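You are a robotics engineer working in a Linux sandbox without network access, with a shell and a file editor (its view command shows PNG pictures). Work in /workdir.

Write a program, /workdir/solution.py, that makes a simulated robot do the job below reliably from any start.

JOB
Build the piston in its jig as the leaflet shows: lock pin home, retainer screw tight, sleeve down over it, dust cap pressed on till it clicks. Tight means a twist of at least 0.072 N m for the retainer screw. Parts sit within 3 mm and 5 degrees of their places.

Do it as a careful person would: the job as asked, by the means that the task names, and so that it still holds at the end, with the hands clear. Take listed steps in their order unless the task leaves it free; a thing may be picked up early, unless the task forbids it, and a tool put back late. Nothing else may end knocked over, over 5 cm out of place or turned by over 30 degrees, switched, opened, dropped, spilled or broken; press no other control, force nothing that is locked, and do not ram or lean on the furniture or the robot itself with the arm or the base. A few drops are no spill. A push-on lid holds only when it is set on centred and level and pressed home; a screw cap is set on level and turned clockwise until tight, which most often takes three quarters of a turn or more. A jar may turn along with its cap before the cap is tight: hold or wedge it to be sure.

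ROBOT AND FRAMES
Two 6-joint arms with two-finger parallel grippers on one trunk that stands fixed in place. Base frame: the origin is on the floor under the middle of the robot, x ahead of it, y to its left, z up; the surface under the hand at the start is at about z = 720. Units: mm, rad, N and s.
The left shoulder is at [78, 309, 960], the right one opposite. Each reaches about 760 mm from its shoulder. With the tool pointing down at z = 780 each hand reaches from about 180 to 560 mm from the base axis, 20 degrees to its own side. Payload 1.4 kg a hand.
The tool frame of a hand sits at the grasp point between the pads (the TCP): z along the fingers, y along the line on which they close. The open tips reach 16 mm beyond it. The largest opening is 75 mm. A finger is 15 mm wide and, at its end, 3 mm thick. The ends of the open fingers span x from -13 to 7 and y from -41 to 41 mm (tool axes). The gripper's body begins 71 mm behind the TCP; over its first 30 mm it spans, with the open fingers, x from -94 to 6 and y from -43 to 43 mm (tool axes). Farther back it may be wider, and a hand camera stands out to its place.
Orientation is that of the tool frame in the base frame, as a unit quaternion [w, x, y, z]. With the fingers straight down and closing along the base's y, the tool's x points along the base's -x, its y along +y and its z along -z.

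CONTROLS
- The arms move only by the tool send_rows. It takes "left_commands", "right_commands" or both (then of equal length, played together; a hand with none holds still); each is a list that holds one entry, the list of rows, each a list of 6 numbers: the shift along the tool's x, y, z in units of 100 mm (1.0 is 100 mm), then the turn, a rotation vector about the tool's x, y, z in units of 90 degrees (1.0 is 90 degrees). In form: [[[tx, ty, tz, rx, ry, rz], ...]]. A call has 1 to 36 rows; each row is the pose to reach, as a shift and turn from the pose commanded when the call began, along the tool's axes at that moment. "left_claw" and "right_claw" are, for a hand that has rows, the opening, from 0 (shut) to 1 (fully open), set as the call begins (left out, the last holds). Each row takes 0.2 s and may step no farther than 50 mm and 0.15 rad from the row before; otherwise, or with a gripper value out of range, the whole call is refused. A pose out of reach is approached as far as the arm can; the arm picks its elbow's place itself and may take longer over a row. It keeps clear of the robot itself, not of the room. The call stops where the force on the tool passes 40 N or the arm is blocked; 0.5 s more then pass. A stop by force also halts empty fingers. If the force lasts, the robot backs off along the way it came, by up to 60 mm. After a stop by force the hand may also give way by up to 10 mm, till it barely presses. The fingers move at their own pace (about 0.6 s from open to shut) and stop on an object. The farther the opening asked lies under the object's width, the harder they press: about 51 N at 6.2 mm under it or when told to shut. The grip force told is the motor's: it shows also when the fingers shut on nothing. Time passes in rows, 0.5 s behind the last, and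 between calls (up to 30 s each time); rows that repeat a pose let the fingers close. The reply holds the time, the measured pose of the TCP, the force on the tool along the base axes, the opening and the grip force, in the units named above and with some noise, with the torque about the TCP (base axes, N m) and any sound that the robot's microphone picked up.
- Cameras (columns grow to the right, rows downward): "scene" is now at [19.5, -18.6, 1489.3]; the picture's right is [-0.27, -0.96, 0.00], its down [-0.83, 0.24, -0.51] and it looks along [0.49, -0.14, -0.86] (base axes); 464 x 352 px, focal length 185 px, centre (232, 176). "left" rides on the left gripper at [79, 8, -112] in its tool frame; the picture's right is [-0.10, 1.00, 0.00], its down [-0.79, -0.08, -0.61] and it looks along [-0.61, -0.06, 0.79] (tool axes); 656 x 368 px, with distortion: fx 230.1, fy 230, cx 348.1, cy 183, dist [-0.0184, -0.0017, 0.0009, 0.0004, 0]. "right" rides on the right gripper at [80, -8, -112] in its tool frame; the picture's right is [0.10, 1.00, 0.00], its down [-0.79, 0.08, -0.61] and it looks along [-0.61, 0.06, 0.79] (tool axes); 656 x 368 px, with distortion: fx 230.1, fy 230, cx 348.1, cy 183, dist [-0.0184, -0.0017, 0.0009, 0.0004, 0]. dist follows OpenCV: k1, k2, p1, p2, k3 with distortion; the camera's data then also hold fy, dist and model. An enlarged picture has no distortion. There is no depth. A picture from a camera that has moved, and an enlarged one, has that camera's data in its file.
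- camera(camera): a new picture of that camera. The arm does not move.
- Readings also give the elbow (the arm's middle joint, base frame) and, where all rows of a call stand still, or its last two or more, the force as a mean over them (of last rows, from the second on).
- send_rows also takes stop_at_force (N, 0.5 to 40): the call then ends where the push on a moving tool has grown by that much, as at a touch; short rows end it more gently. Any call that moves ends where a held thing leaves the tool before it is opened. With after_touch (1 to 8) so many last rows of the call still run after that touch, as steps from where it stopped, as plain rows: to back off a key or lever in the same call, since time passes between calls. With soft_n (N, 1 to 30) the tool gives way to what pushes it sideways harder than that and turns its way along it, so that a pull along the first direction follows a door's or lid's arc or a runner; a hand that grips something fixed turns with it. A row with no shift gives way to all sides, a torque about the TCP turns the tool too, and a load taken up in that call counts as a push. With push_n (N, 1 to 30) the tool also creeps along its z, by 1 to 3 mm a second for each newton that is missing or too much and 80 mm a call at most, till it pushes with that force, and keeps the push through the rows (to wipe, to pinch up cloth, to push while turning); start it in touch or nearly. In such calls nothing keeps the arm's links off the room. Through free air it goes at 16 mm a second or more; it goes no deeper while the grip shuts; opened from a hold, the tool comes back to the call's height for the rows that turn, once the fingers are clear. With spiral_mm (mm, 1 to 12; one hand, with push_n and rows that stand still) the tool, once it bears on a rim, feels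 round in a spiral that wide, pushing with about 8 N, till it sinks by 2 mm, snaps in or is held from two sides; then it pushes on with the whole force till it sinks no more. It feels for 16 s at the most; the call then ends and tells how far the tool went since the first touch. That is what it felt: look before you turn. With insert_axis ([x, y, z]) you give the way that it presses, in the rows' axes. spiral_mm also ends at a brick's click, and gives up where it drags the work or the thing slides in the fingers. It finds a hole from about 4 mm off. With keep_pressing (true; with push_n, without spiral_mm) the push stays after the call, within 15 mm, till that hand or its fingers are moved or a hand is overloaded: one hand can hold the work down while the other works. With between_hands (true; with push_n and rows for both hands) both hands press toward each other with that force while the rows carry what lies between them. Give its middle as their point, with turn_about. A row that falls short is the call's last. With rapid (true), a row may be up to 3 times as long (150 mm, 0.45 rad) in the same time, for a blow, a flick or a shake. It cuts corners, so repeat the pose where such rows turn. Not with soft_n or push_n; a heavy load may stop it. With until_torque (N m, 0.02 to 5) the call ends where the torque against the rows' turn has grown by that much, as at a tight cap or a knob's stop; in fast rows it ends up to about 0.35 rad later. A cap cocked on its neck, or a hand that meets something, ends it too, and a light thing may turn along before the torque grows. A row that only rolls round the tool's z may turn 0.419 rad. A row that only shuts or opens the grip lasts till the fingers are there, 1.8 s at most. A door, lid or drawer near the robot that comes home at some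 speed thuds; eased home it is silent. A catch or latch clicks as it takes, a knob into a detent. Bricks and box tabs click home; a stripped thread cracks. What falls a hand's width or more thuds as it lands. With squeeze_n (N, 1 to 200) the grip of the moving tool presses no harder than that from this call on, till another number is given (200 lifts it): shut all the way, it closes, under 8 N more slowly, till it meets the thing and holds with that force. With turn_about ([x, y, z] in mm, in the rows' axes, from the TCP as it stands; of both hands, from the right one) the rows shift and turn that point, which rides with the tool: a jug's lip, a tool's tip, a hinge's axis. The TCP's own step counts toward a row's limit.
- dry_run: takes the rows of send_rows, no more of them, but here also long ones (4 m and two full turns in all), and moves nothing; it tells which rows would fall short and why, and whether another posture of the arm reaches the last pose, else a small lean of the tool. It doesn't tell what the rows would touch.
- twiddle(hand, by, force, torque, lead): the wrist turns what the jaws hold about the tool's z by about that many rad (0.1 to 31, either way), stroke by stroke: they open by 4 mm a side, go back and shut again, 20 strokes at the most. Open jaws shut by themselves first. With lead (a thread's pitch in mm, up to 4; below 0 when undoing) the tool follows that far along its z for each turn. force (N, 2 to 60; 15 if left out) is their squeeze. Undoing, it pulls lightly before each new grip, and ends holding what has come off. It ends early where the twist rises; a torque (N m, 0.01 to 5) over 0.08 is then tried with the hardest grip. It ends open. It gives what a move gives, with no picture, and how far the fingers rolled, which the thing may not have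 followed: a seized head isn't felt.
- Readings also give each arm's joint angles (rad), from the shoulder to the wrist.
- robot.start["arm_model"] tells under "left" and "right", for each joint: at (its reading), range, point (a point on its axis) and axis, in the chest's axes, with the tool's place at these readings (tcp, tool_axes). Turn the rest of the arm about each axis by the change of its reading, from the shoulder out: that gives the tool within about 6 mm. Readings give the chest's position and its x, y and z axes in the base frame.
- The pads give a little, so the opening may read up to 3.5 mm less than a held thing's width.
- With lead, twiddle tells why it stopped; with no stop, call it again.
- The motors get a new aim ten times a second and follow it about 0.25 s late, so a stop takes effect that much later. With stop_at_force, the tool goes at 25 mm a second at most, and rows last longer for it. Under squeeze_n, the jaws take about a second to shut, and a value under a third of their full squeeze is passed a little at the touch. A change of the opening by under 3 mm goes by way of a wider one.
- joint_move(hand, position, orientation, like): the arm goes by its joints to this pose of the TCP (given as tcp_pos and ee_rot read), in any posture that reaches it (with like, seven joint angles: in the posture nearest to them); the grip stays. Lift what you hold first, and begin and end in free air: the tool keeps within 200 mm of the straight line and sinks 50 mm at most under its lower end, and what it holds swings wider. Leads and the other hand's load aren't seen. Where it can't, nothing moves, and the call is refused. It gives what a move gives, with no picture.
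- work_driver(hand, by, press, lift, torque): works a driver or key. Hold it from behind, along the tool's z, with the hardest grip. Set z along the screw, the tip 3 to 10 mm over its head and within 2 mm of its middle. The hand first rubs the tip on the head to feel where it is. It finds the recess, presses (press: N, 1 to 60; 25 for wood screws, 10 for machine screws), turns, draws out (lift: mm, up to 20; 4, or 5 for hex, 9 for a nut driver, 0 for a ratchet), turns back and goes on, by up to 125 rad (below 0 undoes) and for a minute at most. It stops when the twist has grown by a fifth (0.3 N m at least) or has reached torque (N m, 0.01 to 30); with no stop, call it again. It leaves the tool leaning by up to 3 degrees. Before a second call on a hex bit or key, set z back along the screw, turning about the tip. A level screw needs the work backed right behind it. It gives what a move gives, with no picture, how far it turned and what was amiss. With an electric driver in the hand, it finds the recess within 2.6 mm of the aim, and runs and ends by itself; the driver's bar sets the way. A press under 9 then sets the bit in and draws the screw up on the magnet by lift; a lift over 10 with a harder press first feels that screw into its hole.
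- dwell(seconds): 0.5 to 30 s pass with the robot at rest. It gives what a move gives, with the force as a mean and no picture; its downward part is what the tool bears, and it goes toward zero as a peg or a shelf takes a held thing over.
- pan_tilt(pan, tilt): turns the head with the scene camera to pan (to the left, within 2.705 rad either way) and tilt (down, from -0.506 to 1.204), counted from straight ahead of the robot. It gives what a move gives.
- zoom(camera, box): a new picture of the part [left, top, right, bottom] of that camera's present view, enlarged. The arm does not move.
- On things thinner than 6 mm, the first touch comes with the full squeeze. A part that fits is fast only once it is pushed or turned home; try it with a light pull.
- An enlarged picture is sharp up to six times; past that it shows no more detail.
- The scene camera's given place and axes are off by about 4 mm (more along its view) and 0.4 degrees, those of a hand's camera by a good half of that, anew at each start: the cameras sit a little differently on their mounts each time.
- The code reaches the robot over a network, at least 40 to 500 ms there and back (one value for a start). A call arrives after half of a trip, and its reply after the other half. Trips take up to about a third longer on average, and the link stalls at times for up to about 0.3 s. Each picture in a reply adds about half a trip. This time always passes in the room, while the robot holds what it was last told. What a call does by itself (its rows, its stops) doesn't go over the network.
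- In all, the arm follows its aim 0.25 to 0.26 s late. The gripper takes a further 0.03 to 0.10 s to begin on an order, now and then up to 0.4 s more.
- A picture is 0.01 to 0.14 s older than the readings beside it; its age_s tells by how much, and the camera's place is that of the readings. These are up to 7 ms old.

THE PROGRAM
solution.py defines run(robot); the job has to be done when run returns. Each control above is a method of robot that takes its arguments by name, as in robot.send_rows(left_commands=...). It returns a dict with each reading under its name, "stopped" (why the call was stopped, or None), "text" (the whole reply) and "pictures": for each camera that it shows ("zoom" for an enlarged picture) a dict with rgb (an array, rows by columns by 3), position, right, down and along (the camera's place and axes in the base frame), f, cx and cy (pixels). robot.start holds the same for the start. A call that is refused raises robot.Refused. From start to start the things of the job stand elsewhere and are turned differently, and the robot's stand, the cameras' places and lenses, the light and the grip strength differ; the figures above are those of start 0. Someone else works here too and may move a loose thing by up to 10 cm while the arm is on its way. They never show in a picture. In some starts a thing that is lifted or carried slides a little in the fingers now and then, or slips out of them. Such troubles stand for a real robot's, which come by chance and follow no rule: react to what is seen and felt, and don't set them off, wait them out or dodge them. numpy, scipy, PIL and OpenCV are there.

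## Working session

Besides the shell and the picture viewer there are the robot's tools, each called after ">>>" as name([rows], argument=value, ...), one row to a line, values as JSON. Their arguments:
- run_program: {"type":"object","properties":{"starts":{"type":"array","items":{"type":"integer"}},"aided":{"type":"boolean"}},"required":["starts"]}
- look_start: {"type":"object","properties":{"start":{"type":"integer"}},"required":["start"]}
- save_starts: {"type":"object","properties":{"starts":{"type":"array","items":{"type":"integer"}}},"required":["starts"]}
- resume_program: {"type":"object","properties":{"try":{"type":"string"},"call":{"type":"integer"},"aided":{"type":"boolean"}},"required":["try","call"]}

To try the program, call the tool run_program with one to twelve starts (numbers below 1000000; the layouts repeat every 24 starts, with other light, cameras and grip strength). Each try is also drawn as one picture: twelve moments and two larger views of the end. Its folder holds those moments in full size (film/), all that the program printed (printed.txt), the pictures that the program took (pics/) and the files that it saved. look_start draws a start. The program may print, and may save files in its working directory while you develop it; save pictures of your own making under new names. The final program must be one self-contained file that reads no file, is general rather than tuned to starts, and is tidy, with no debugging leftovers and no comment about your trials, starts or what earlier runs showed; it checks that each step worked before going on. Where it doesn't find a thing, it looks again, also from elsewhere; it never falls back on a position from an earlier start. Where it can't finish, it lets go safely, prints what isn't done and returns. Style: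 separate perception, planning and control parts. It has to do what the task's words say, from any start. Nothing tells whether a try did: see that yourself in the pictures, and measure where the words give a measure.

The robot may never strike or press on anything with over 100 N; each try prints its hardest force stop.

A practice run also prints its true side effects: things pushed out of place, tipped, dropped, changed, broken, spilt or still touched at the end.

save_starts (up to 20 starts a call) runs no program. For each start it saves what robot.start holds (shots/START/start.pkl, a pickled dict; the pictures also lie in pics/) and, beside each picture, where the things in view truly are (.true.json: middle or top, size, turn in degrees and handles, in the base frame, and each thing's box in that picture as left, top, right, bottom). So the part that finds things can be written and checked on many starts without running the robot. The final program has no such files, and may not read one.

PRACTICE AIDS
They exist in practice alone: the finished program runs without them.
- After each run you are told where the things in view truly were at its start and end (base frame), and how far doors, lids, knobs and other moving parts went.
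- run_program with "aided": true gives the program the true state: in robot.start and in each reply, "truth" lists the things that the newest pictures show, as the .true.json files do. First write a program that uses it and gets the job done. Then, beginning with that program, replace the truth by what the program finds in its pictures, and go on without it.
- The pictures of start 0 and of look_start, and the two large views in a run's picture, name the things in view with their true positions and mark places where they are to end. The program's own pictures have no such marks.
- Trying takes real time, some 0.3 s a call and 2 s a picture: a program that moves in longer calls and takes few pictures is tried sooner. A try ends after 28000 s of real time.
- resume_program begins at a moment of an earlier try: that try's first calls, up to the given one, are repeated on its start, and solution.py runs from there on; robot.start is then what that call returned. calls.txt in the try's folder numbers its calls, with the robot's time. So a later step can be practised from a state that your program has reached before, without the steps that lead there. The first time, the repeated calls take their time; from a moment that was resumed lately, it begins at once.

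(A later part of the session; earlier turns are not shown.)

>>> run_program(starts=[136,137,138,139,140,141,142,143,144,145,146,147], aided=false)

```text
start 136: the program ran to its end; ended at 2444 s after 1282 calls; force stops 0; side effects: none; picture: runs/042_start136/film.png
truly, at the start (base frame, mm): piston rod middle [587.0, -93.0, 745.0], turned -154.0 degrees; lock pin middle [554.0, 233.0, 729.0], turned -164.0 degrees; cup seal middle [348.0, -282.0, 745.0], turned -113.0 degrees; cup retainer middle [316.0, -355.0, 745.0], turned -113.0 degrees; flanged sleeve middle [422.0, 90.0, 746.0], turned -6.0 degrees; retainer screw middle [449.0, -38.0, 728.0], turned -149.0 degrees; dust cap middle [301.0, -111.0, 730.0], turned -41.0 degrees; white seal board middle [338.0, -305.0, 733.0], turned -113.0 degrees; electric cross screwdriver middle [599.0, -400.0, 879.0], turned -90.0 degrees; way bar (green end pushed in: it drives in; red: o middle [594.0, -400.0, 828.0], slid to 5.0 (shut -5.0, open 5.0); electric cross screwdriver shaft middle [600.0, -400.0, 775.0], turned to -0.0 degrees (shut 0.0, open 360.0)
truly, at the end (base frame, mm): piston rod middle [521.0, -150.0, 773.0], turned -90.0 degrees; lock pin middle [505.0, -150.0, 753.0], turned -91.0 degrees; cup seal middle [521.0, -150.0, 810.0], turned -96.0 degrees; cup retainer middle [521.0, -150.0, 813.0], turned -93.0 degrees; flanged sleeve middle [422.0, 90.0, 746.0], turned -6.0 degrees; retainer screw middle [521.0, -150.0, 814.0], turned 101.0 degrees; dust cap middle [301.0, -111.0, 730.0], turned -41.0 degrees; white seal board middle [338.0, -305.0, 733.0], turned -113.0 degrees; electric cross screwdriver middle [599.0, -400.0, 879.0], turned -90.0 degrees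; way bar (green end pushed in: it drives in; red: o middle [594.0, -400.0, 828.0], slid to 5.0 (shut -5.0, open 5.0); electric cross screwdriver shaft middle [600.0, -400.0, 775.0], turned to -0.0 degrees (shut 0.0, open 360.0)
truly, parts that move: way bar (green end pushed in: it drives in; red: o slides from -5 (shut) to 5 (open) mm: 5 at the start, 5 to 5 on the way, 5 at the end; electric cross screwdriver shaft turns from 0 (shut) to 360 (open) degrees: -0 at the start, -0 to -0 on the way, -0 at the end
seal: the fingers did not shut on the seal as they should
seal: the right arm was stopped: stopped in row 7 (right hand): the held thing left the tool; the commanded pose is now the measured one
seal: the fingers did not shut on the seal as they should
seal: the fingers did not shut on the seal as they should
seal: the fingers did not shut on the seal as they should
seal: the fingers did not shut on the seal as they should
retainer: the fingers did not shut on the retainer as they should
retainer: the fingers did not shut on the retainer as they should
retainer: the fingers did not shut on the retainer as they should
retainer: the fingers did not shut on the retainer as they should
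retainer: the fingers did not shut on the retainer as they should
retainer: the right arm was stopped: stopped in row 7 (right hand): the held thing left the tool; the commanded pose is now the measured one
retainer: the right arm was stopped: stopped in row 2 (right hand): the held thing left the tool; the commanded pose is now the measured one
screw: the screw does not come tight
screw: the screw does not come tight
screw: the screw does not come tight
screw: the screw does not come tight
screw: the screw does not come tight
screw: the screw does not come tight
screw: the screw does not come tight
screw: the screw does not come tight
Giving up: the screw is not home after 8 tries
Not done: screw, sleeve, cap

start 137: the program ran to its end; ended at 1366 s after 676 calls; force stops 0; side effects: none; picture: runs/042_start137/film.png
truly, at the start (base frame, mm): piston rod middle [454.0, 307.0, 741.0], turned 83.0 degrees; lock pin middle [483.0, -166.0, 729.0], turned 103.0 degrees; cup seal middle [327.0, -154.0, 745.0], turned -92.0 degrees; cup retainer middle [325.0, -234.0, 745.0], turned -92.0 degrees; flanged sleeve middle [292.0, 34.0, 746.0], turned 32.0 degrees; retainer screw middle [345.0, -28.0, 728.0], turned 76.0 degrees; dust cap middle [578.0, 291.0, 730.0], turned -16.0 degrees; white seal board middle [327.0, -179.0, 733.0], turned -92.0 degrees; piston fork middle [530.0, 150.0, 758.0], turned -90.0 degrees; electric cross screwdriver middle [549.0, -300.0, 879.0], turned -90.0 degrees; way bar (green end pushed in: it drives in; red: o middle [544.0, -300.0, 828.0], slid to 5.0 (shut -5.0, open 5.0); electric cross screwdriver shaft middle [550.0, -300.0, 775.0], turned to -0.0 degrees (shut 0.0, open 360.0)
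truly, at the end (base frame, mm): piston rod middle [470.0, -50.0, 773.0], turned -92.0 degrees; lock pin middle [455.0, -50.0, 753.0], turned -90.0 degrees; cup seal middle [469.0, -50.0, 810.0], turned -110.0 degrees; cup retainer middle [469.0, -50.0, 813.0], turned -108.0 degrees; flanged sleeve middle [469.0, -50.0, 804.0], turned -4.0 degrees; retainer screw middle [470.0, -50.0, 813.0], turned -59.0 degrees; dust cap middle [469.0, -50.0, 835.0], turned -62.0 degrees; electric cross screwdriver middle [549.0, -300.0, 879.0], turned -90.0 degrees; way bar (green end pushed in: it drives in; red: o middle [544.0, -300.0, 828.0], slid to 5.0 (shut -5.0, open 5.0); white seal board middle [327.0, -179.0, 733.0], turned -92.0 degrees; electric cross screwdriver shaft middle [550.0, -300.0, 775.0], turned to -0.0 degrees (shut 0.0, open 360.0)
truly, parts that move: way bar (green end pushed in: it drives in; red: o slides from -5 (shut) to 5 (open) mm: 5 at the start, 5 to 5 on the way, 5 at the end; electric cross screwdriver shaft turns from 0 (shut) to 360 (open) degrees: -0 at the start, -0 to -0 on the way, -0 at the end
The piston is built.

start 138: the program ran to its end; ended at 1564 s after 736 calls; force stops 0; side effects: none; picture: runs/042_start138/film.png
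truly, at the start (base frame, mm): piston rod middle [236.0, 280.0, 741.0], turned -167.0 degrees; lock pin middle [328.0, 65.0, 729.0], turned -121.0 degrees; cup seal middle [327.0, -125.0, 745.0], turned -94.0 degrees; cup retainer middle [321.0, -205.0, 745.0], turned -94.0 degrees; flanged sleeve middle [464.0, 301.0, 746.0], turned 65.0 degrees; dust cap middle [585.0, 21.0, 730.0], turned 110.0 degrees; white seal board middle [325.0, -150.0, 733.0], turned -94.0 degrees; piston fork middle [530.0, 200.0, 758.0], turned -90.0 degrees; electric cross screwdriver middle [549.0, -250.0, 879.0], turned -90.0 degrees; way bar (green end pushed in: it drives in; red: o middle [544.0, -250.0, 828.0], slid to 5.0 (shut -5.0, open 5.0); electric cross screwdriver shaft middle [550.0, -250.0, 775.0], turned to -0.0 degrees (shut 0.0, open 360.0)
truly, at the end (base frame, mm): piston rod middle [470.0, 1.0, 773.0], turned -92.0 degrees; lock pin middle [454.0, 0.0, 753.0], turned -90.0 degrees; cup seal middle [470.0, 1.0, 810.0], turned -74.0 degrees; cup retainer middle [470.0, 1.0, 813.0], turned -73.0 degrees; flanged sleeve middle [470.0, 1.0, 804.0], turned 25.0 degrees; dust cap middle [470.0, 1.0, 835.0], turned 105.0 degrees; electric cross screwdriver middle [549.0, -250.0, 879.0], turned -90.0 degrees; way bar (green end pushed in: it drives in; red: o middle [544.0, -250.0, 828.0], slid to 5.0 (shut -5.0, open 5.0); white seal board middle [325.0, -150.0, 733.0], turned -94.0 degrees; electric cross screwdriver shaft middle [550.0, -250.0, 775.0], turned to -0.0 degrees (shut 0.0, open 360.0)
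truly, parts that move: way bar (green end pushed in: it drives in; red: o slides from -5 (shut) to 5 (open) mm: 5 at the start, 5 to 5 on the way, 5 at the end; electric cross screwdriver shaft turns from 0 (shut) to 360 (open) degrees: -0 at the start, -0 to -0 on the way, -0 at the end
The piston is built.

start 139: the program ran to its end; ended at 1829 s after 711 calls; force stops 0; side effects: none; picture: runs/042_start139/film.png
truly, at the start (base frame, mm): piston rod middle [567.0, 43.0, 741.0], turned 23.0 degrees; lock pin middle [351.0, 173.0, 729.0], turned 132.0 degrees; cup seal middle [325.0, -256.0, 745.0], turned -118.0 degrees; cup retainer middle [288.0, -327.0, 745.0], turned -118.0 degrees; flanged sleeve middle [347.0, -16.0, 746.0], turned -177.0 degrees; retainer screw middle [449.0, -348.0, 728.0], turned 115.0 degrees; dust cap middle [493.0, 226.0, 730.0], turned -95.0 degrees; piston fork middle [530.0, 100.0, 758.0], turned -90.0 degrees; white seal board middle [313.0, -279.0, 733.0], turned -118.0 degrees; electric cross screwdriver middle [549.0, -350.0, 879.0], turned -90.0 degrees; way bar (green end pushed in: it drives in; red: o middle [544.0, -350.0, 828.0], slid to 5.0 (shut -5.0, open 5.0)
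truly, at the end (base frame, mm): piston rod middle [470.0, -99.0, 773.0], turned -92.0 degrees; lock pin middle [455.0, -99.0, 753.0], turned -90.0 degrees; cup seal middle [470.0, -99.0, 810.0], turned -122.0 degrees; cup retainer middle [470.0, -99.0, 813.0], turned -32.0 degrees; flanged sleeve middle [469.0, -100.0, 804.0], turned 161.0 degrees; retainer screw middle [470.0, -99.0, 813.0], turned 58.0 degrees; dust cap middle [469.0, -100.0, 835.0], turned -131.0 degrees; white seal board middle [313.0, -279.0, 733.0], turned -118.0 degrees; electric cross screwdriver middle [549.0, -350.0, 879.0], turned -90.0 degrees; way bar (green end pushed in: it drives in; red: o middle [544.0, -350.0, 828.0], slid to 5.0 (shut -5.0, open 5.0); electric cross screwdriver shaft middle [550.0, -350.0, 775.0], turned to -0.0 degrees (shut 0.0, open 360.0)
truly, parts that move: way bar (green end pushed in: it drives in; red: o slides from -5 (shut) to 5 (open) mm: 5 at the start, 5 to 5 on the way, 5 at the end; electric cross screwdriver shaft turns from 0 (shut) to 360 (open) degrees: -0 at the start, -0 to -0 on the way, -0 at the end
The piston is built.

start 140: the program ran to its end; ended at 1630 s after 762 calls; force stops 0; side effects: none; picture: runs/042_start140/film.png
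truly, at the start (base frame, mm): piston rod middle [555.0, 38.0, 741.0], turned -75.0 degrees; lock pin middle [333.0, 25.0, 729.0], turned -151.0 degrees; cup seal middle [371.0, -220.0, 745.0], turned -80.0 degrees; cup retainer middle [385.0, -299.0, 745.0], turned -80.0 degrees; flanged sleeve middle [618.0, 83.0, 746.0], turned 56.0 degrees; retainer screw middle [522.0, -138.0, 728.0], turned 55.0 degrees; dust cap middle [489.0, 365.0, 730.0], turned 93.0 degrees; white seal board middle [375.0, -245.0, 733.0], turned -80.0 degrees; electric cross screwdriver middle [549.0, -250.0, 879.0], turned -90.0 degrees; piston fork middle [530.0, 200.0, 758.0], turned -90.0 degrees; way bar (green end pushed in: it drives in; red: o middle [544.0, -250.0, 828.0], slid to 5.0 (shut -5.0, open 5.0); electric cross screwdriver shaft middle [550.0, -250.0, 775.0], turned to -0.0 degrees (shut 0.0, open 360.0)
truly, at the end (base frame, mm): piston rod middle [470.0, 1.0, 773.0], turned 88.0 degrees; lock pin middle [454.0, 1.0, 753.0], turned -90.0 degrees; cup seal middle [470.0, 1.0, 810.0], turned -50.0 degrees; cup retainer middle [470.0, 1.0, 813.0], turned -39.0 degrees; flanged sleeve middle [470.0, 1.0, 804.0], turned 32.0 degrees; retainer screw middle [470.0, 1.0, 813.0], turned -11.0 degrees; dust cap middle [470.0, 1.0, 835.0], turned 40.0 degrees; white seal board middle [375.0, -245.0, 733.0], turned -80.0 degrees; electric cross screwdriver middle [549.0, -250.0, 879.0], turned -90.0 degrees; way bar (green end pushed in: it drives in; red: o middle [544.0, -250.0, 828.0], slid to 5.0 (shut -5.0, open 5.0); electric cross screwdriver shaft middle [550.0, -250.0, 775.0], turned to -0.0 degrees (shut 0.0, open 360.0); piston fork middle [530.0, 200.0, 758.0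], turned -90.0 degrees
truly, parts that move: way bar (green end pushed in: it drives in; red: o slides from -5 (shut) to 5 (open) mm: 5 at the start, 5 to 5 on the way, 5 at the end; electric cross screwdriver shaft turns from 0 (shut) to 360 (open) degrees: -0 at the start, -0 to -0 on the way, -0 at the end
screw: the screw is no longer there
The piston is built.

start 141: the program ran to its end; ended at 1719 s after 705 calls; force stops 0; side effects: none; picture: runs/042_start141/film.png
truly, at the start (base frame, mm): piston rod middle [512.0, -125.0, 741.0], turned 54.0 degrees; lock pin middle [467.0, 114.0, 729.0], turned 128.0 degrees; cup seal middle [363.0, -227.0, 745.0], turned -128.0 degrees; cup retainer middle [314.0, -290.0, 745.0], turned -128.0 degrees; flanged sleeve middle [523.0, 364.0, 746.0], turned 10.0 degrees; retainer screw middle [333.0, 170.0, 728.0], turned -56.0 degrees; dust cap middle [595.0, 20.0, 730.0], turned 146.0 degrees; white seal board middle [348.0, -247.0, 733.0], turned -128.0 degrees; electric cross screwdriver middle [549.0, -250.0, 879.0], turned -90.0 degrees; way bar (green end pushed in: it drives in; red: o middle [544.0, -250.0, 828.0], slid to 5.0 (shut -5.0, open 5.0); electric cross screwdriver shaft middle [550.0, -250.0, 775.0], turned to -0.0 degrees (shut 0.0, open 360.0)
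truly, at the end (base frame, mm): piston rod middle [470.0, 0.0, 773.0], turned -92.0 degrees; lock pin middle [455.0, 0.0, 753.0], turned -90.0 degrees; cup seal middle [470.0, 0.0, 810.0], turned -110.0 degrees; cup retainer middle [470.0, -1.0, 813.0], turned -145.0 degrees; flanged sleeve middle [471.0, 0.0, 804.0], turned -39.0 degrees; retainer screw middle [470.0, 0.0, 813.0], turned -140.0 degrees; dust cap middle [471.0, 0.0, 835.0], turned 132.0 degrees; white seal board middle [348.0, -247.0, 733.0], turned -128.0 degrees; electric cross screwdriver middle [549.0, -250.0, 879.0], turned -90.0 degrees; way bar (green end pushed in: it drives in; red: o middle [544.0, -250.0, 828.0], slid to 5.0 (shut -5.0, open 5.0); electric cross screwdriver shaft middle [550.0, -250.0, 775.0], turned to -0.0 degrees (shut 0.0, open 360.0); piston fork middle [530.0, 200.0, 758.0], turned -90.0 degrees
truly, parts that move: way bar (green end pushed in: it drives in; red: o slides from -5 (shut) to 5 (open) mm: 5 at the start, 5 to 5 on the way, 5 at the end; electric cross screwdriver shaft turns from 0 (shut) to 360 (open) degrees: -0 at the start, -0 to -0 on the way, -0 at the end
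The piston is built.

start 142: the program ran to its end; ended at 1424 s after 714 calls; force stops 0; side effects: none; picture: runs/042_start142/film.png
truly, at the start (base frame, mm): piston rod middle [579.0, -190.0, 741.0], turned 110.0 degrees; lock pin middle [310.0, 222.0, 729.0], turned -151.0 degrees; cup seal middle [341.0, -255.0, 745.0], turned -119.0 degrees; cup retainer middle [302.0, -325.0, 745.0], turned -119.0 degrees; flanged sleeve middle [336.0, 85.0, 746.0], turned 68.0 degrees; retainer screw middle [393.0, 1.0, 728.0], turned 167.0 degrees; dust cap middle [674.0, 220.0, 730.0], turned 7.0 degrees; white seal board middle [329.0, -277.0, 733.0], turned -119.0 degrees; electric cross screwdriver middle [549.0, -350.0, 879.0], turned -90.0 degrees; way bar (green end pushed in: it drives in; red: o middle [544.0, -350.0, 828.0], slid to 5.0 (shut -5.0, open 5.0); electric cross screwdriver shaft middle [550.0, -350.0, 775.0], turned to -0.0 degrees (shut 0.0, open 360.0); piston fork middle [530.0, 100.0, 758.0], turned -90.0 degrees
truly, at the end (base frame, mm): lock pin middle [454.0, -100.0, 753.0], turned -91.0 degrees; cup seal middle [470.0, -101.0, 810.0], turned -110.0 degrees; cup retainer middle [470.0, -100.0, 813.0], turned -45.0 degrees; flanged sleeve middle [470.0, -101.0, 804.0], turned 46.0 degrees; retainer screw middle [470.0, -101.0, 813.0], turned 72.0 degrees; dust cap middle [470.0, -101.0, 835.0], turned -40.0 degrees; white seal board middle [329.0, -277.0, 733.0], turned -119.0 degrees; electric cross screwdriver middle [549.0, -350.0, 879.0], turned -90.0 degrees; way bar (green end pushed in: it drives in; red: o middle [544.0, -350.0, 828.0], slid to 5.0 (shut -5.0, open 5.0); electric cross screwdriver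 shaft middle [550.0, -350.0, 775.0], turned to -0.0 degrees (shut 0.0, open 360.0)
truly, parts that move: way bar (green end pushed in: it drives in; red: o slides from -5 (shut) to 5 (open) mm: 5 at the start, 5 to 5 on the way, 5 at the end; electric cross screwdriver shaft turns from 0 (shut) to 360 (open) degrees: -0 at the start, -0 to -0 on the way, -0 at the end
The piston is built.

start 143: the program ran to its end; ended at 1550 s after 744 calls; force stops 0; side effects: none; picture: runs/042_start143/film.png
truly, at the start (base frame, mm): piston rod middle [625.0, -58.0, 741.0], turned 169.0 degrees; lock pin middle [415.0, 133.0, 729.0], turned 27.0 degrees; cup seal middle [444.0, -320.0, 745.0], turned -81.0 degrees; cup retainer middle [456.0, -399.0, 745.0], turned -81.0 degrees; flanged sleeve middle [395.0, -35.0, 746.0], turned -44.0 degrees; retainer screw middle [357.0, -378.0, 728.0], turned 5.0 degrees; dust cap middle [497.0, 242.0, 730.0], turned -172.0 degrees; white seal board middle [448.0, -344.0, 733.0], turned -81.0 degrees; electric cross screwdriver middle [599.0, -400.0, 879.0], turned -90.0 degrees; way bar (green end pushed in: it drives in; red: o middle [594.0, -400.0, 828.0], slid to 5.0 (shut -5.0, open 5.0); electric cross screwdriver shaft middle [600.0, -400.0, 775.0], turned to -0.0 degrees (shut 0.0, open 360.0); piston fork middle [580.0, 50.0, 758.0], turned -90.0 degrees
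truly, at the end (base frame, mm): piston rod middle [520.0, -150.0, 773.0], turned 88.0 degrees; lock pin middle [505.0, -150.0, 753.0], turned -90.0 degrees; cup seal middle [519.0, -150.0, 810.0], turned -69.0 degrees; cup retainer middle [519.0, -150.0, 813.0], turned -69.0 degrees; flanged sleeve middle [519.0, -150.0, 804.0], turned -63.0 degrees; dust cap middle [519.0, -150.0, 835.0], turned 143.0 degrees; white seal board middle [448.0, -344.0, 733.0], turned -81.0 degrees; electric cross screwdriver middle [599.0, -400.0, 879.0], turned -90.0 degrees; way bar (green end pushed in: it drives in; red: o middle [594.0, -400.0, 828.0], slid to 5.0 (shut -5.0, open 5.0); electric cross screwdriver shaft middle [600.0, -400.0, 775.0], turned to -0.0 degrees (shut 0.0, open 360.0)
truly, parts that move: way bar (green end pushed in: it drives in; red: o slides from -5 (shut) to 5 (open) mm: 5 at the start, 5 to 5 on the way, 5 at the end; electric cross screwdriver shaft turns from 0 (shut) to 360 (open) degrees: -0 at the start, -0 to -0 on the way, -0 at the end
The piston is built.

start 144: the program ran to its end; ended at 2858 s after 1319 calls; force stops 0; side effects: pis screw is still touched; picture: runs/042_start144/film.png
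truly, at the start (base frame, mm): piston rod middle [392.0, -110.0, 741.0], turned 134.0 degrees; lock pin middle [450.0, 129.0, 729.0], turned -172.0 degrees; cup seal middle [421.0, -346.0, 745.0], turned -57.0 degrees; cup retainer middle [465.0, -413.0, 745.0], turned -57.0 degrees; flanged sleeve middle [620.0, 140.0, 746.0], turned -94.0 degrees; retainer screw middle [528.0, -54.0, 728.0], turned 20.0 degrees; dust cap middle [557.0, 221.0, 730.0], turned 96.0 degrees; white seal board middle [435.0, -367.0, 733.0], turned -57.0 degrees; electric cross screwdriver middle [599.0, -400.0, 879.0], turned -90.0 degrees; way bar (green end pushed in: it drives in; red: o middle [594.0, -400.0, 828.0], slid to 5.0 (shut -5.0, open 5.0); electric cross screwdriver shaft middle [600.0, -400.0, 775.0], turned to -0.0 degrees (shut 0.0, open 360.0); piston fork middle [580.0, 50.0, 758.0], turned -90.0 degrees
truly, at the end (base frame, mm): piston rod middle [521.0, -150.0, 773.0], turned 90.0 degrees; lock pin middle [505.0, -150.0, 753.0], turned -90.0 degrees; cup seal middle [521.0, -150.0, 810.0], turned -32.0 degrees; cup retainer middle [521.0, -150.0, 813.0], turned -80.0 degrees; flanged sleeve middle [620.0, 140.0, 746.0], turned -94.0 degrees; retainer screw middle [539.0, -78.0, 769.0], turned 14.0 degrees; dust cap middle [557.0, 221.0, 730.0], turned 96.0 degrees; piston fork middle [580.0, 50.0, 758.0], turned -90.0 degrees; leaflet middle [845.0, 31.0, 853.0], turned -77.0 degrees; white seal board middle [435.0, -367.0, 733.0], turned -57.0 degrees; electric cross screwdriver shaft middle [600.0, -400.0, 775.0], turned to -0.0 degrees (shut 0.0, open 360.0); way bar (green end pushed in: it drives in; red: o middle [594.0, -400.0, 828.0], slid to 5.0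 (shut -5.0, open 5.0); electric cross screwdriver middle [599.0, -400.0, 879.0], turned -90.0 degrees
truly, parts that move: way bar (green end pushed in: it drives in; red: o slides from -5 (shut) to 5 (open) mm: 5 at the start, 5 to 5 on the way, 5 at the end; electric cross screwdriver shaft turns from 0 (shut) to 360 (open) degrees: -0 at the start, -0 to -0 on the way, -0 at the end
retainer: the retainer does not go in
screw: the screw does not go in
screw: the right arm was stopped: out of reach
screw: the left arm was stopped: out of reach
screw: the left arm was stopped: out of reach
screw: the left arm was stopped: out of reach
screw: the left arm was stopped: out of reach
screw: the left arm was stopped: out of reach
screw: the left arm was stopped: out of reach
Giving up: the screw is not home after 8 tries
While drawing the hands back: the left arm was stopped: out of reach
While drawing the hands back: the left arm was stopped: out of reach
While drawing the hands back: the left arm was stopped: out of reach
Not done: screw, sleeve, cap

start 145: the program ran to its end; ended at 1471 s after 726 calls; force stops 1, the hardest at 40 N; side effects: none; picture: runs/042_start145/film.png
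truly, at the start (base frame, mm): piston rod middle [451.0, -198.0, 736.0], turned 14.0 degrees; lock pin middle [430.0, -258.0, 729.0], turned 67.0 degrees; cup seal middle [465.0, -397.0, 745.0], turned -69.0 degrees; cup retainer middle [493.0, -472.0, 745.0], turned -69.0 degrees; flanged sleeve middle [462.0, 113.0, 746.0], turned -157.0 degrees; dust cap middle [430.0, -25.0, 730.0], turned 72.0 degrees; white seal board middle [474.0, -420.0, 733.0], turned -69.0 degrees; electric cross screwdriver middle [649.0, -450.0, 879.0], turned -90.0 degrees; way bar (green end pushed in: it drives in; red: o middle [644.0, -450.0, 828.0], slid to 5.0 (shut -5.0, open 5.0)
truly, at the end (base frame, mm): piston rod middle [570.0, -201.0, 773.0], turned 90.0 degrees; lock pin middle [555.0, -201.0, 753.0], turned -90.0 degrees; flanged sleeve middle [569.0, -200.0, 804.0], turned 162.0 degrees; dust cap middle [569.0, -200.0, 835.0], turned 60.0 degrees; white seal board middle [474.0, -420.0, 733.0], turned -69.0 degrees; electric cross screwdriver middle [649.0, -450.0, 879.0], turned -90.0 degrees; way bar (green end pushed in: it drives in; red: o middle [644.0, -450.0, 828.0], slid to 5.0 (shut -5.0, open 5.0); electric cross screwdriver shaft middle [650.0, -450.0, 775.0], turned to -0.0 degrees (shut 0.0, open 360.0)
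truly, parts that move: way bar (green end pushed in: it drives in; red: o slides from -5 (shut) to 5 (open) mm: 5 at the start, 5 to 5 on the way, 5 at the end; electric cross screwdriver shaft turns from 0 (shut) to 360 (open) degrees: -0 at the start, -0 to -0 on the way, -0 at the end
rod: the rod slipped out of the fingers
pin: the pin slipped out of the fingers
The piston is built.

start 146: the program ran to its end; ended at 1592 s after 824 calls; force stops 0; side effects: none; picture: runs/042_start146/film.png
truly, at the start (base frame, mm): piston rod middle [633.0, -2.0, 741.0], turned 125.0 degrees; lock pin middle [550.0, 127.0, 729.0], turned 91.0 degrees; cup seal middle [412.0, -380.0, 745.0], turned -120.0 degrees; cup retainer middle [372.0, -449.0, 745.0], turned -120.0 degrees; flanged sleeve middle [540.0, 279.0, 746.0], turned -120.0 degrees; retainer screw middle [427.0, -265.0, 728.0], turned -9.0 degrees; dust cap middle [248.0, -12.0, 730.0], turned -77.0 degrees; piston fork middle [530.0, 50.0, 758.0], turned -90.0 degrees; white seal board middle [400.0, -401.0, 733.0], turned -120.0 degrees; electric cross screwdriver middle [549.0, -400.0, 879.0], turned -90.0 degrees; way bar (green end pushed in: it drives in; red: o middle [544.0, -400.0, 828.0], slid to 5.0 (shut -5.0, open 5.0); electric cross screwdriver shaft middle [550.0, -400.0, 775.0], turned to -0.0 degrees (shut 0.0, open 360.0)
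truly, at the end (base frame, mm): piston rod middle [470.0, -150.0, 773.0], turned 88.0 degrees; lock pin middle [455.0, -150.0, 753.0], turned 89.0 degrees; cup seal middle [470.0, -150.0, 810.0], turned -92.0 degrees; cup retainer middle [470.0, -150.0, 813.0], turned -70.0 degrees; flanged sleeve middle [470.0, -151.0, 804.0], turned -156.0 degrees; retainer screw middle [470.0, -150.0, 813.0], turned -105.0 degrees; dust cap middle [470.0, -151.0, 835.0], turned -129.0 degrees; white seal board middle [400.0, -401.0, 733.0], turned -120.0 degrees; electric cross screwdriver middle [549.0, -400.0, 879.0], turned -90.0 degrees; way bar (green end pushed in: it drives in; red: o middle [544.0, -400.0, 828.0], slid to 5.0 (shut -5.0, open 5.0); electric cross screwdriver shaft middle [550.0, -400.0, 775.0], turned to -0.0 degrees (shut 0.0, open 360.0)
truly, parts that move: way bar (green end pushed in: it drives in; red: o slides from -5 (shut) to 5 (open) mm: 5 at the start, 5 to 5 on the way, 5 at the end; electric cross screwdriver shaft turns from 0 (shut) to 360 (open) degrees: -0 at the start, -0 to -0 on the way, -0 at the end
pin: the pin slipped out of the fingers
retainer: the retainer slipped out of the fingers
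retainer: the retainer slipped out of the fingers
retainer: the retainer slipped out of the fingers
The piston is built.

start 147: the program ran to its end; ended at 1382 s after 677 calls; force stops 0; side effects: none; picture: runs/042_start147/film.png
truly, at the start (base frame, mm): piston rod middle [428.0, 29.0, 739.0], turned -142.0 degrees; lock pin middle [393.0, -13.0, 729.0], turned 160.0 degrees; cup seal middle [458.0, -172.0, 745.0], turned -82.0 degrees; cup retainer middle [469.0, -251.0, 745.0], turned -82.0 degrees; flanged sleeve middle [315.0, 54.0, 746.0], turned 95.0 degrees; retainer screw middle [298.0, -9.0, 728.0], turned -170.0 degrees; dust cap middle [627.0, 117.0, 730.0], turned -73.0 degrees; white seal board middle [461.0, -196.0, 733.0], turned -82.0 degrees; electric cross screwdriver middle [599.0, -200.0, 879.0], turned -90.0 degrees; way bar (green end pushed in: it drives in; red: o middle [594.0, -200.0, 828.0], slid to 5.0 (shut -5.0, open 5.0); piston fork middle [580.0, 250.0, 758.0], turned -90.0 degrees
truly, at the end (base frame, mm): piston rod middle [520.0, 50.0, 773.0], turned 88.0 degrees; lock pin middle [505.0, 51.0, 753.0], turned -90.0 degrees; cup seal middle [520.0, 50.0, 810.0], turned -64.0 degrees; cup retainer middle [520.0, 51.0, 813.0], turned -47.0 degrees; flanged sleeve middle [521.0, 50.0, 804.0], turned 127.0 degrees; retainer screw middle [520.0, 50.0, 813.0], turned 138.0 degrees; dust cap middle [521.0, 50.0, 835.0], turned -87.0 degrees; white seal board middle [461.0, -196.0, 733.0], turned -82.0 degrees; electric cross screwdriver middle [599.0, -200.0, 879.0], turned -90.0 degrees; way bar (green end pushed in: it drives in; red: o middle [594.0, -200.0, 828.0], slid to 5.0 (shut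 -5.0, open 5.0)
truly, parts that move: way bar (green end pushed in: it drives in; red: o slides from -5 (shut) to 5 (open) mm: 5 at the start, 5 to 5 on the way, 5 at the end; electric cross screwdriver shaft turns from 0 (shut) to 360 (open) degrees: -0 at the start, -0 to -0 on the way, -0 at the end
The piston is built.
```

```bash
cd /workdir; ls runs/042_start144 runs/042_start144/film | head -40; ls runs/042_start144/pics | wc -l; for s in 136 137 138 139 140 141 142 143 144 145 146 147; do stat -c '%y %n' runs/042_start$s/film.png; done; grep -n "out of reach" runs/042_start144/calls.txt | head -20; sed -n 1,5p runs/042_start144/calls.txt | cut -c1-300
```

```text
runs/042_start144:
calls.txt
film
film.png
pics
printed.txt
solution.py

runs/042_start144/film:
00_0s.png
01_61s.png
02_150s.png
03_244s.png
04_399s.png
05_754s.png
06_930s.png
07_1283s.png
08_1582s.png
09_1951s.png
10_2671s.png
11_2858s.png
1118
1970-01-01 00:00:00.000000000 +0000 runs/042_start136/film.png
1970-01-01 00:00:00.000000000 +0000 runs/042_start137/film.png
1970-01-01 00:00:00.000000000 +0000 runs/042_start138/film.png
1970-01-01 00:00:00.000000000 +0000 runs/042_start139/film.png
1970-01-01 00:00:00.000000000 +0000 runs/042_start140/film.png
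1970-01-01 00:00:00.000000000 +0000 runs/042_start141/film.png
1970-01-01 00:00:00.000000000 +0000 runs/042_start142/film.png
1970-01-01 00:00:00.000000000 +0000 runs/042_start143/film.png
1970-01-01 00:00:00.000000000 +0000 runs/042_start144/film.png
1970-01-01 00:00:00.000000000 +0000 runs/042_start145/film.png
1970-01-01 00:00:00.000000000 +0000 runs/042_start146/film.png
1970-01-01 00:00:00.000000000 +0000 runs/042_start147/film.png
1 1.1 s joint_move
2 1.5 s zoom
3 3.5 s joint_move
4 4.0 s zoom
5 5.9 s pan_tilt
```

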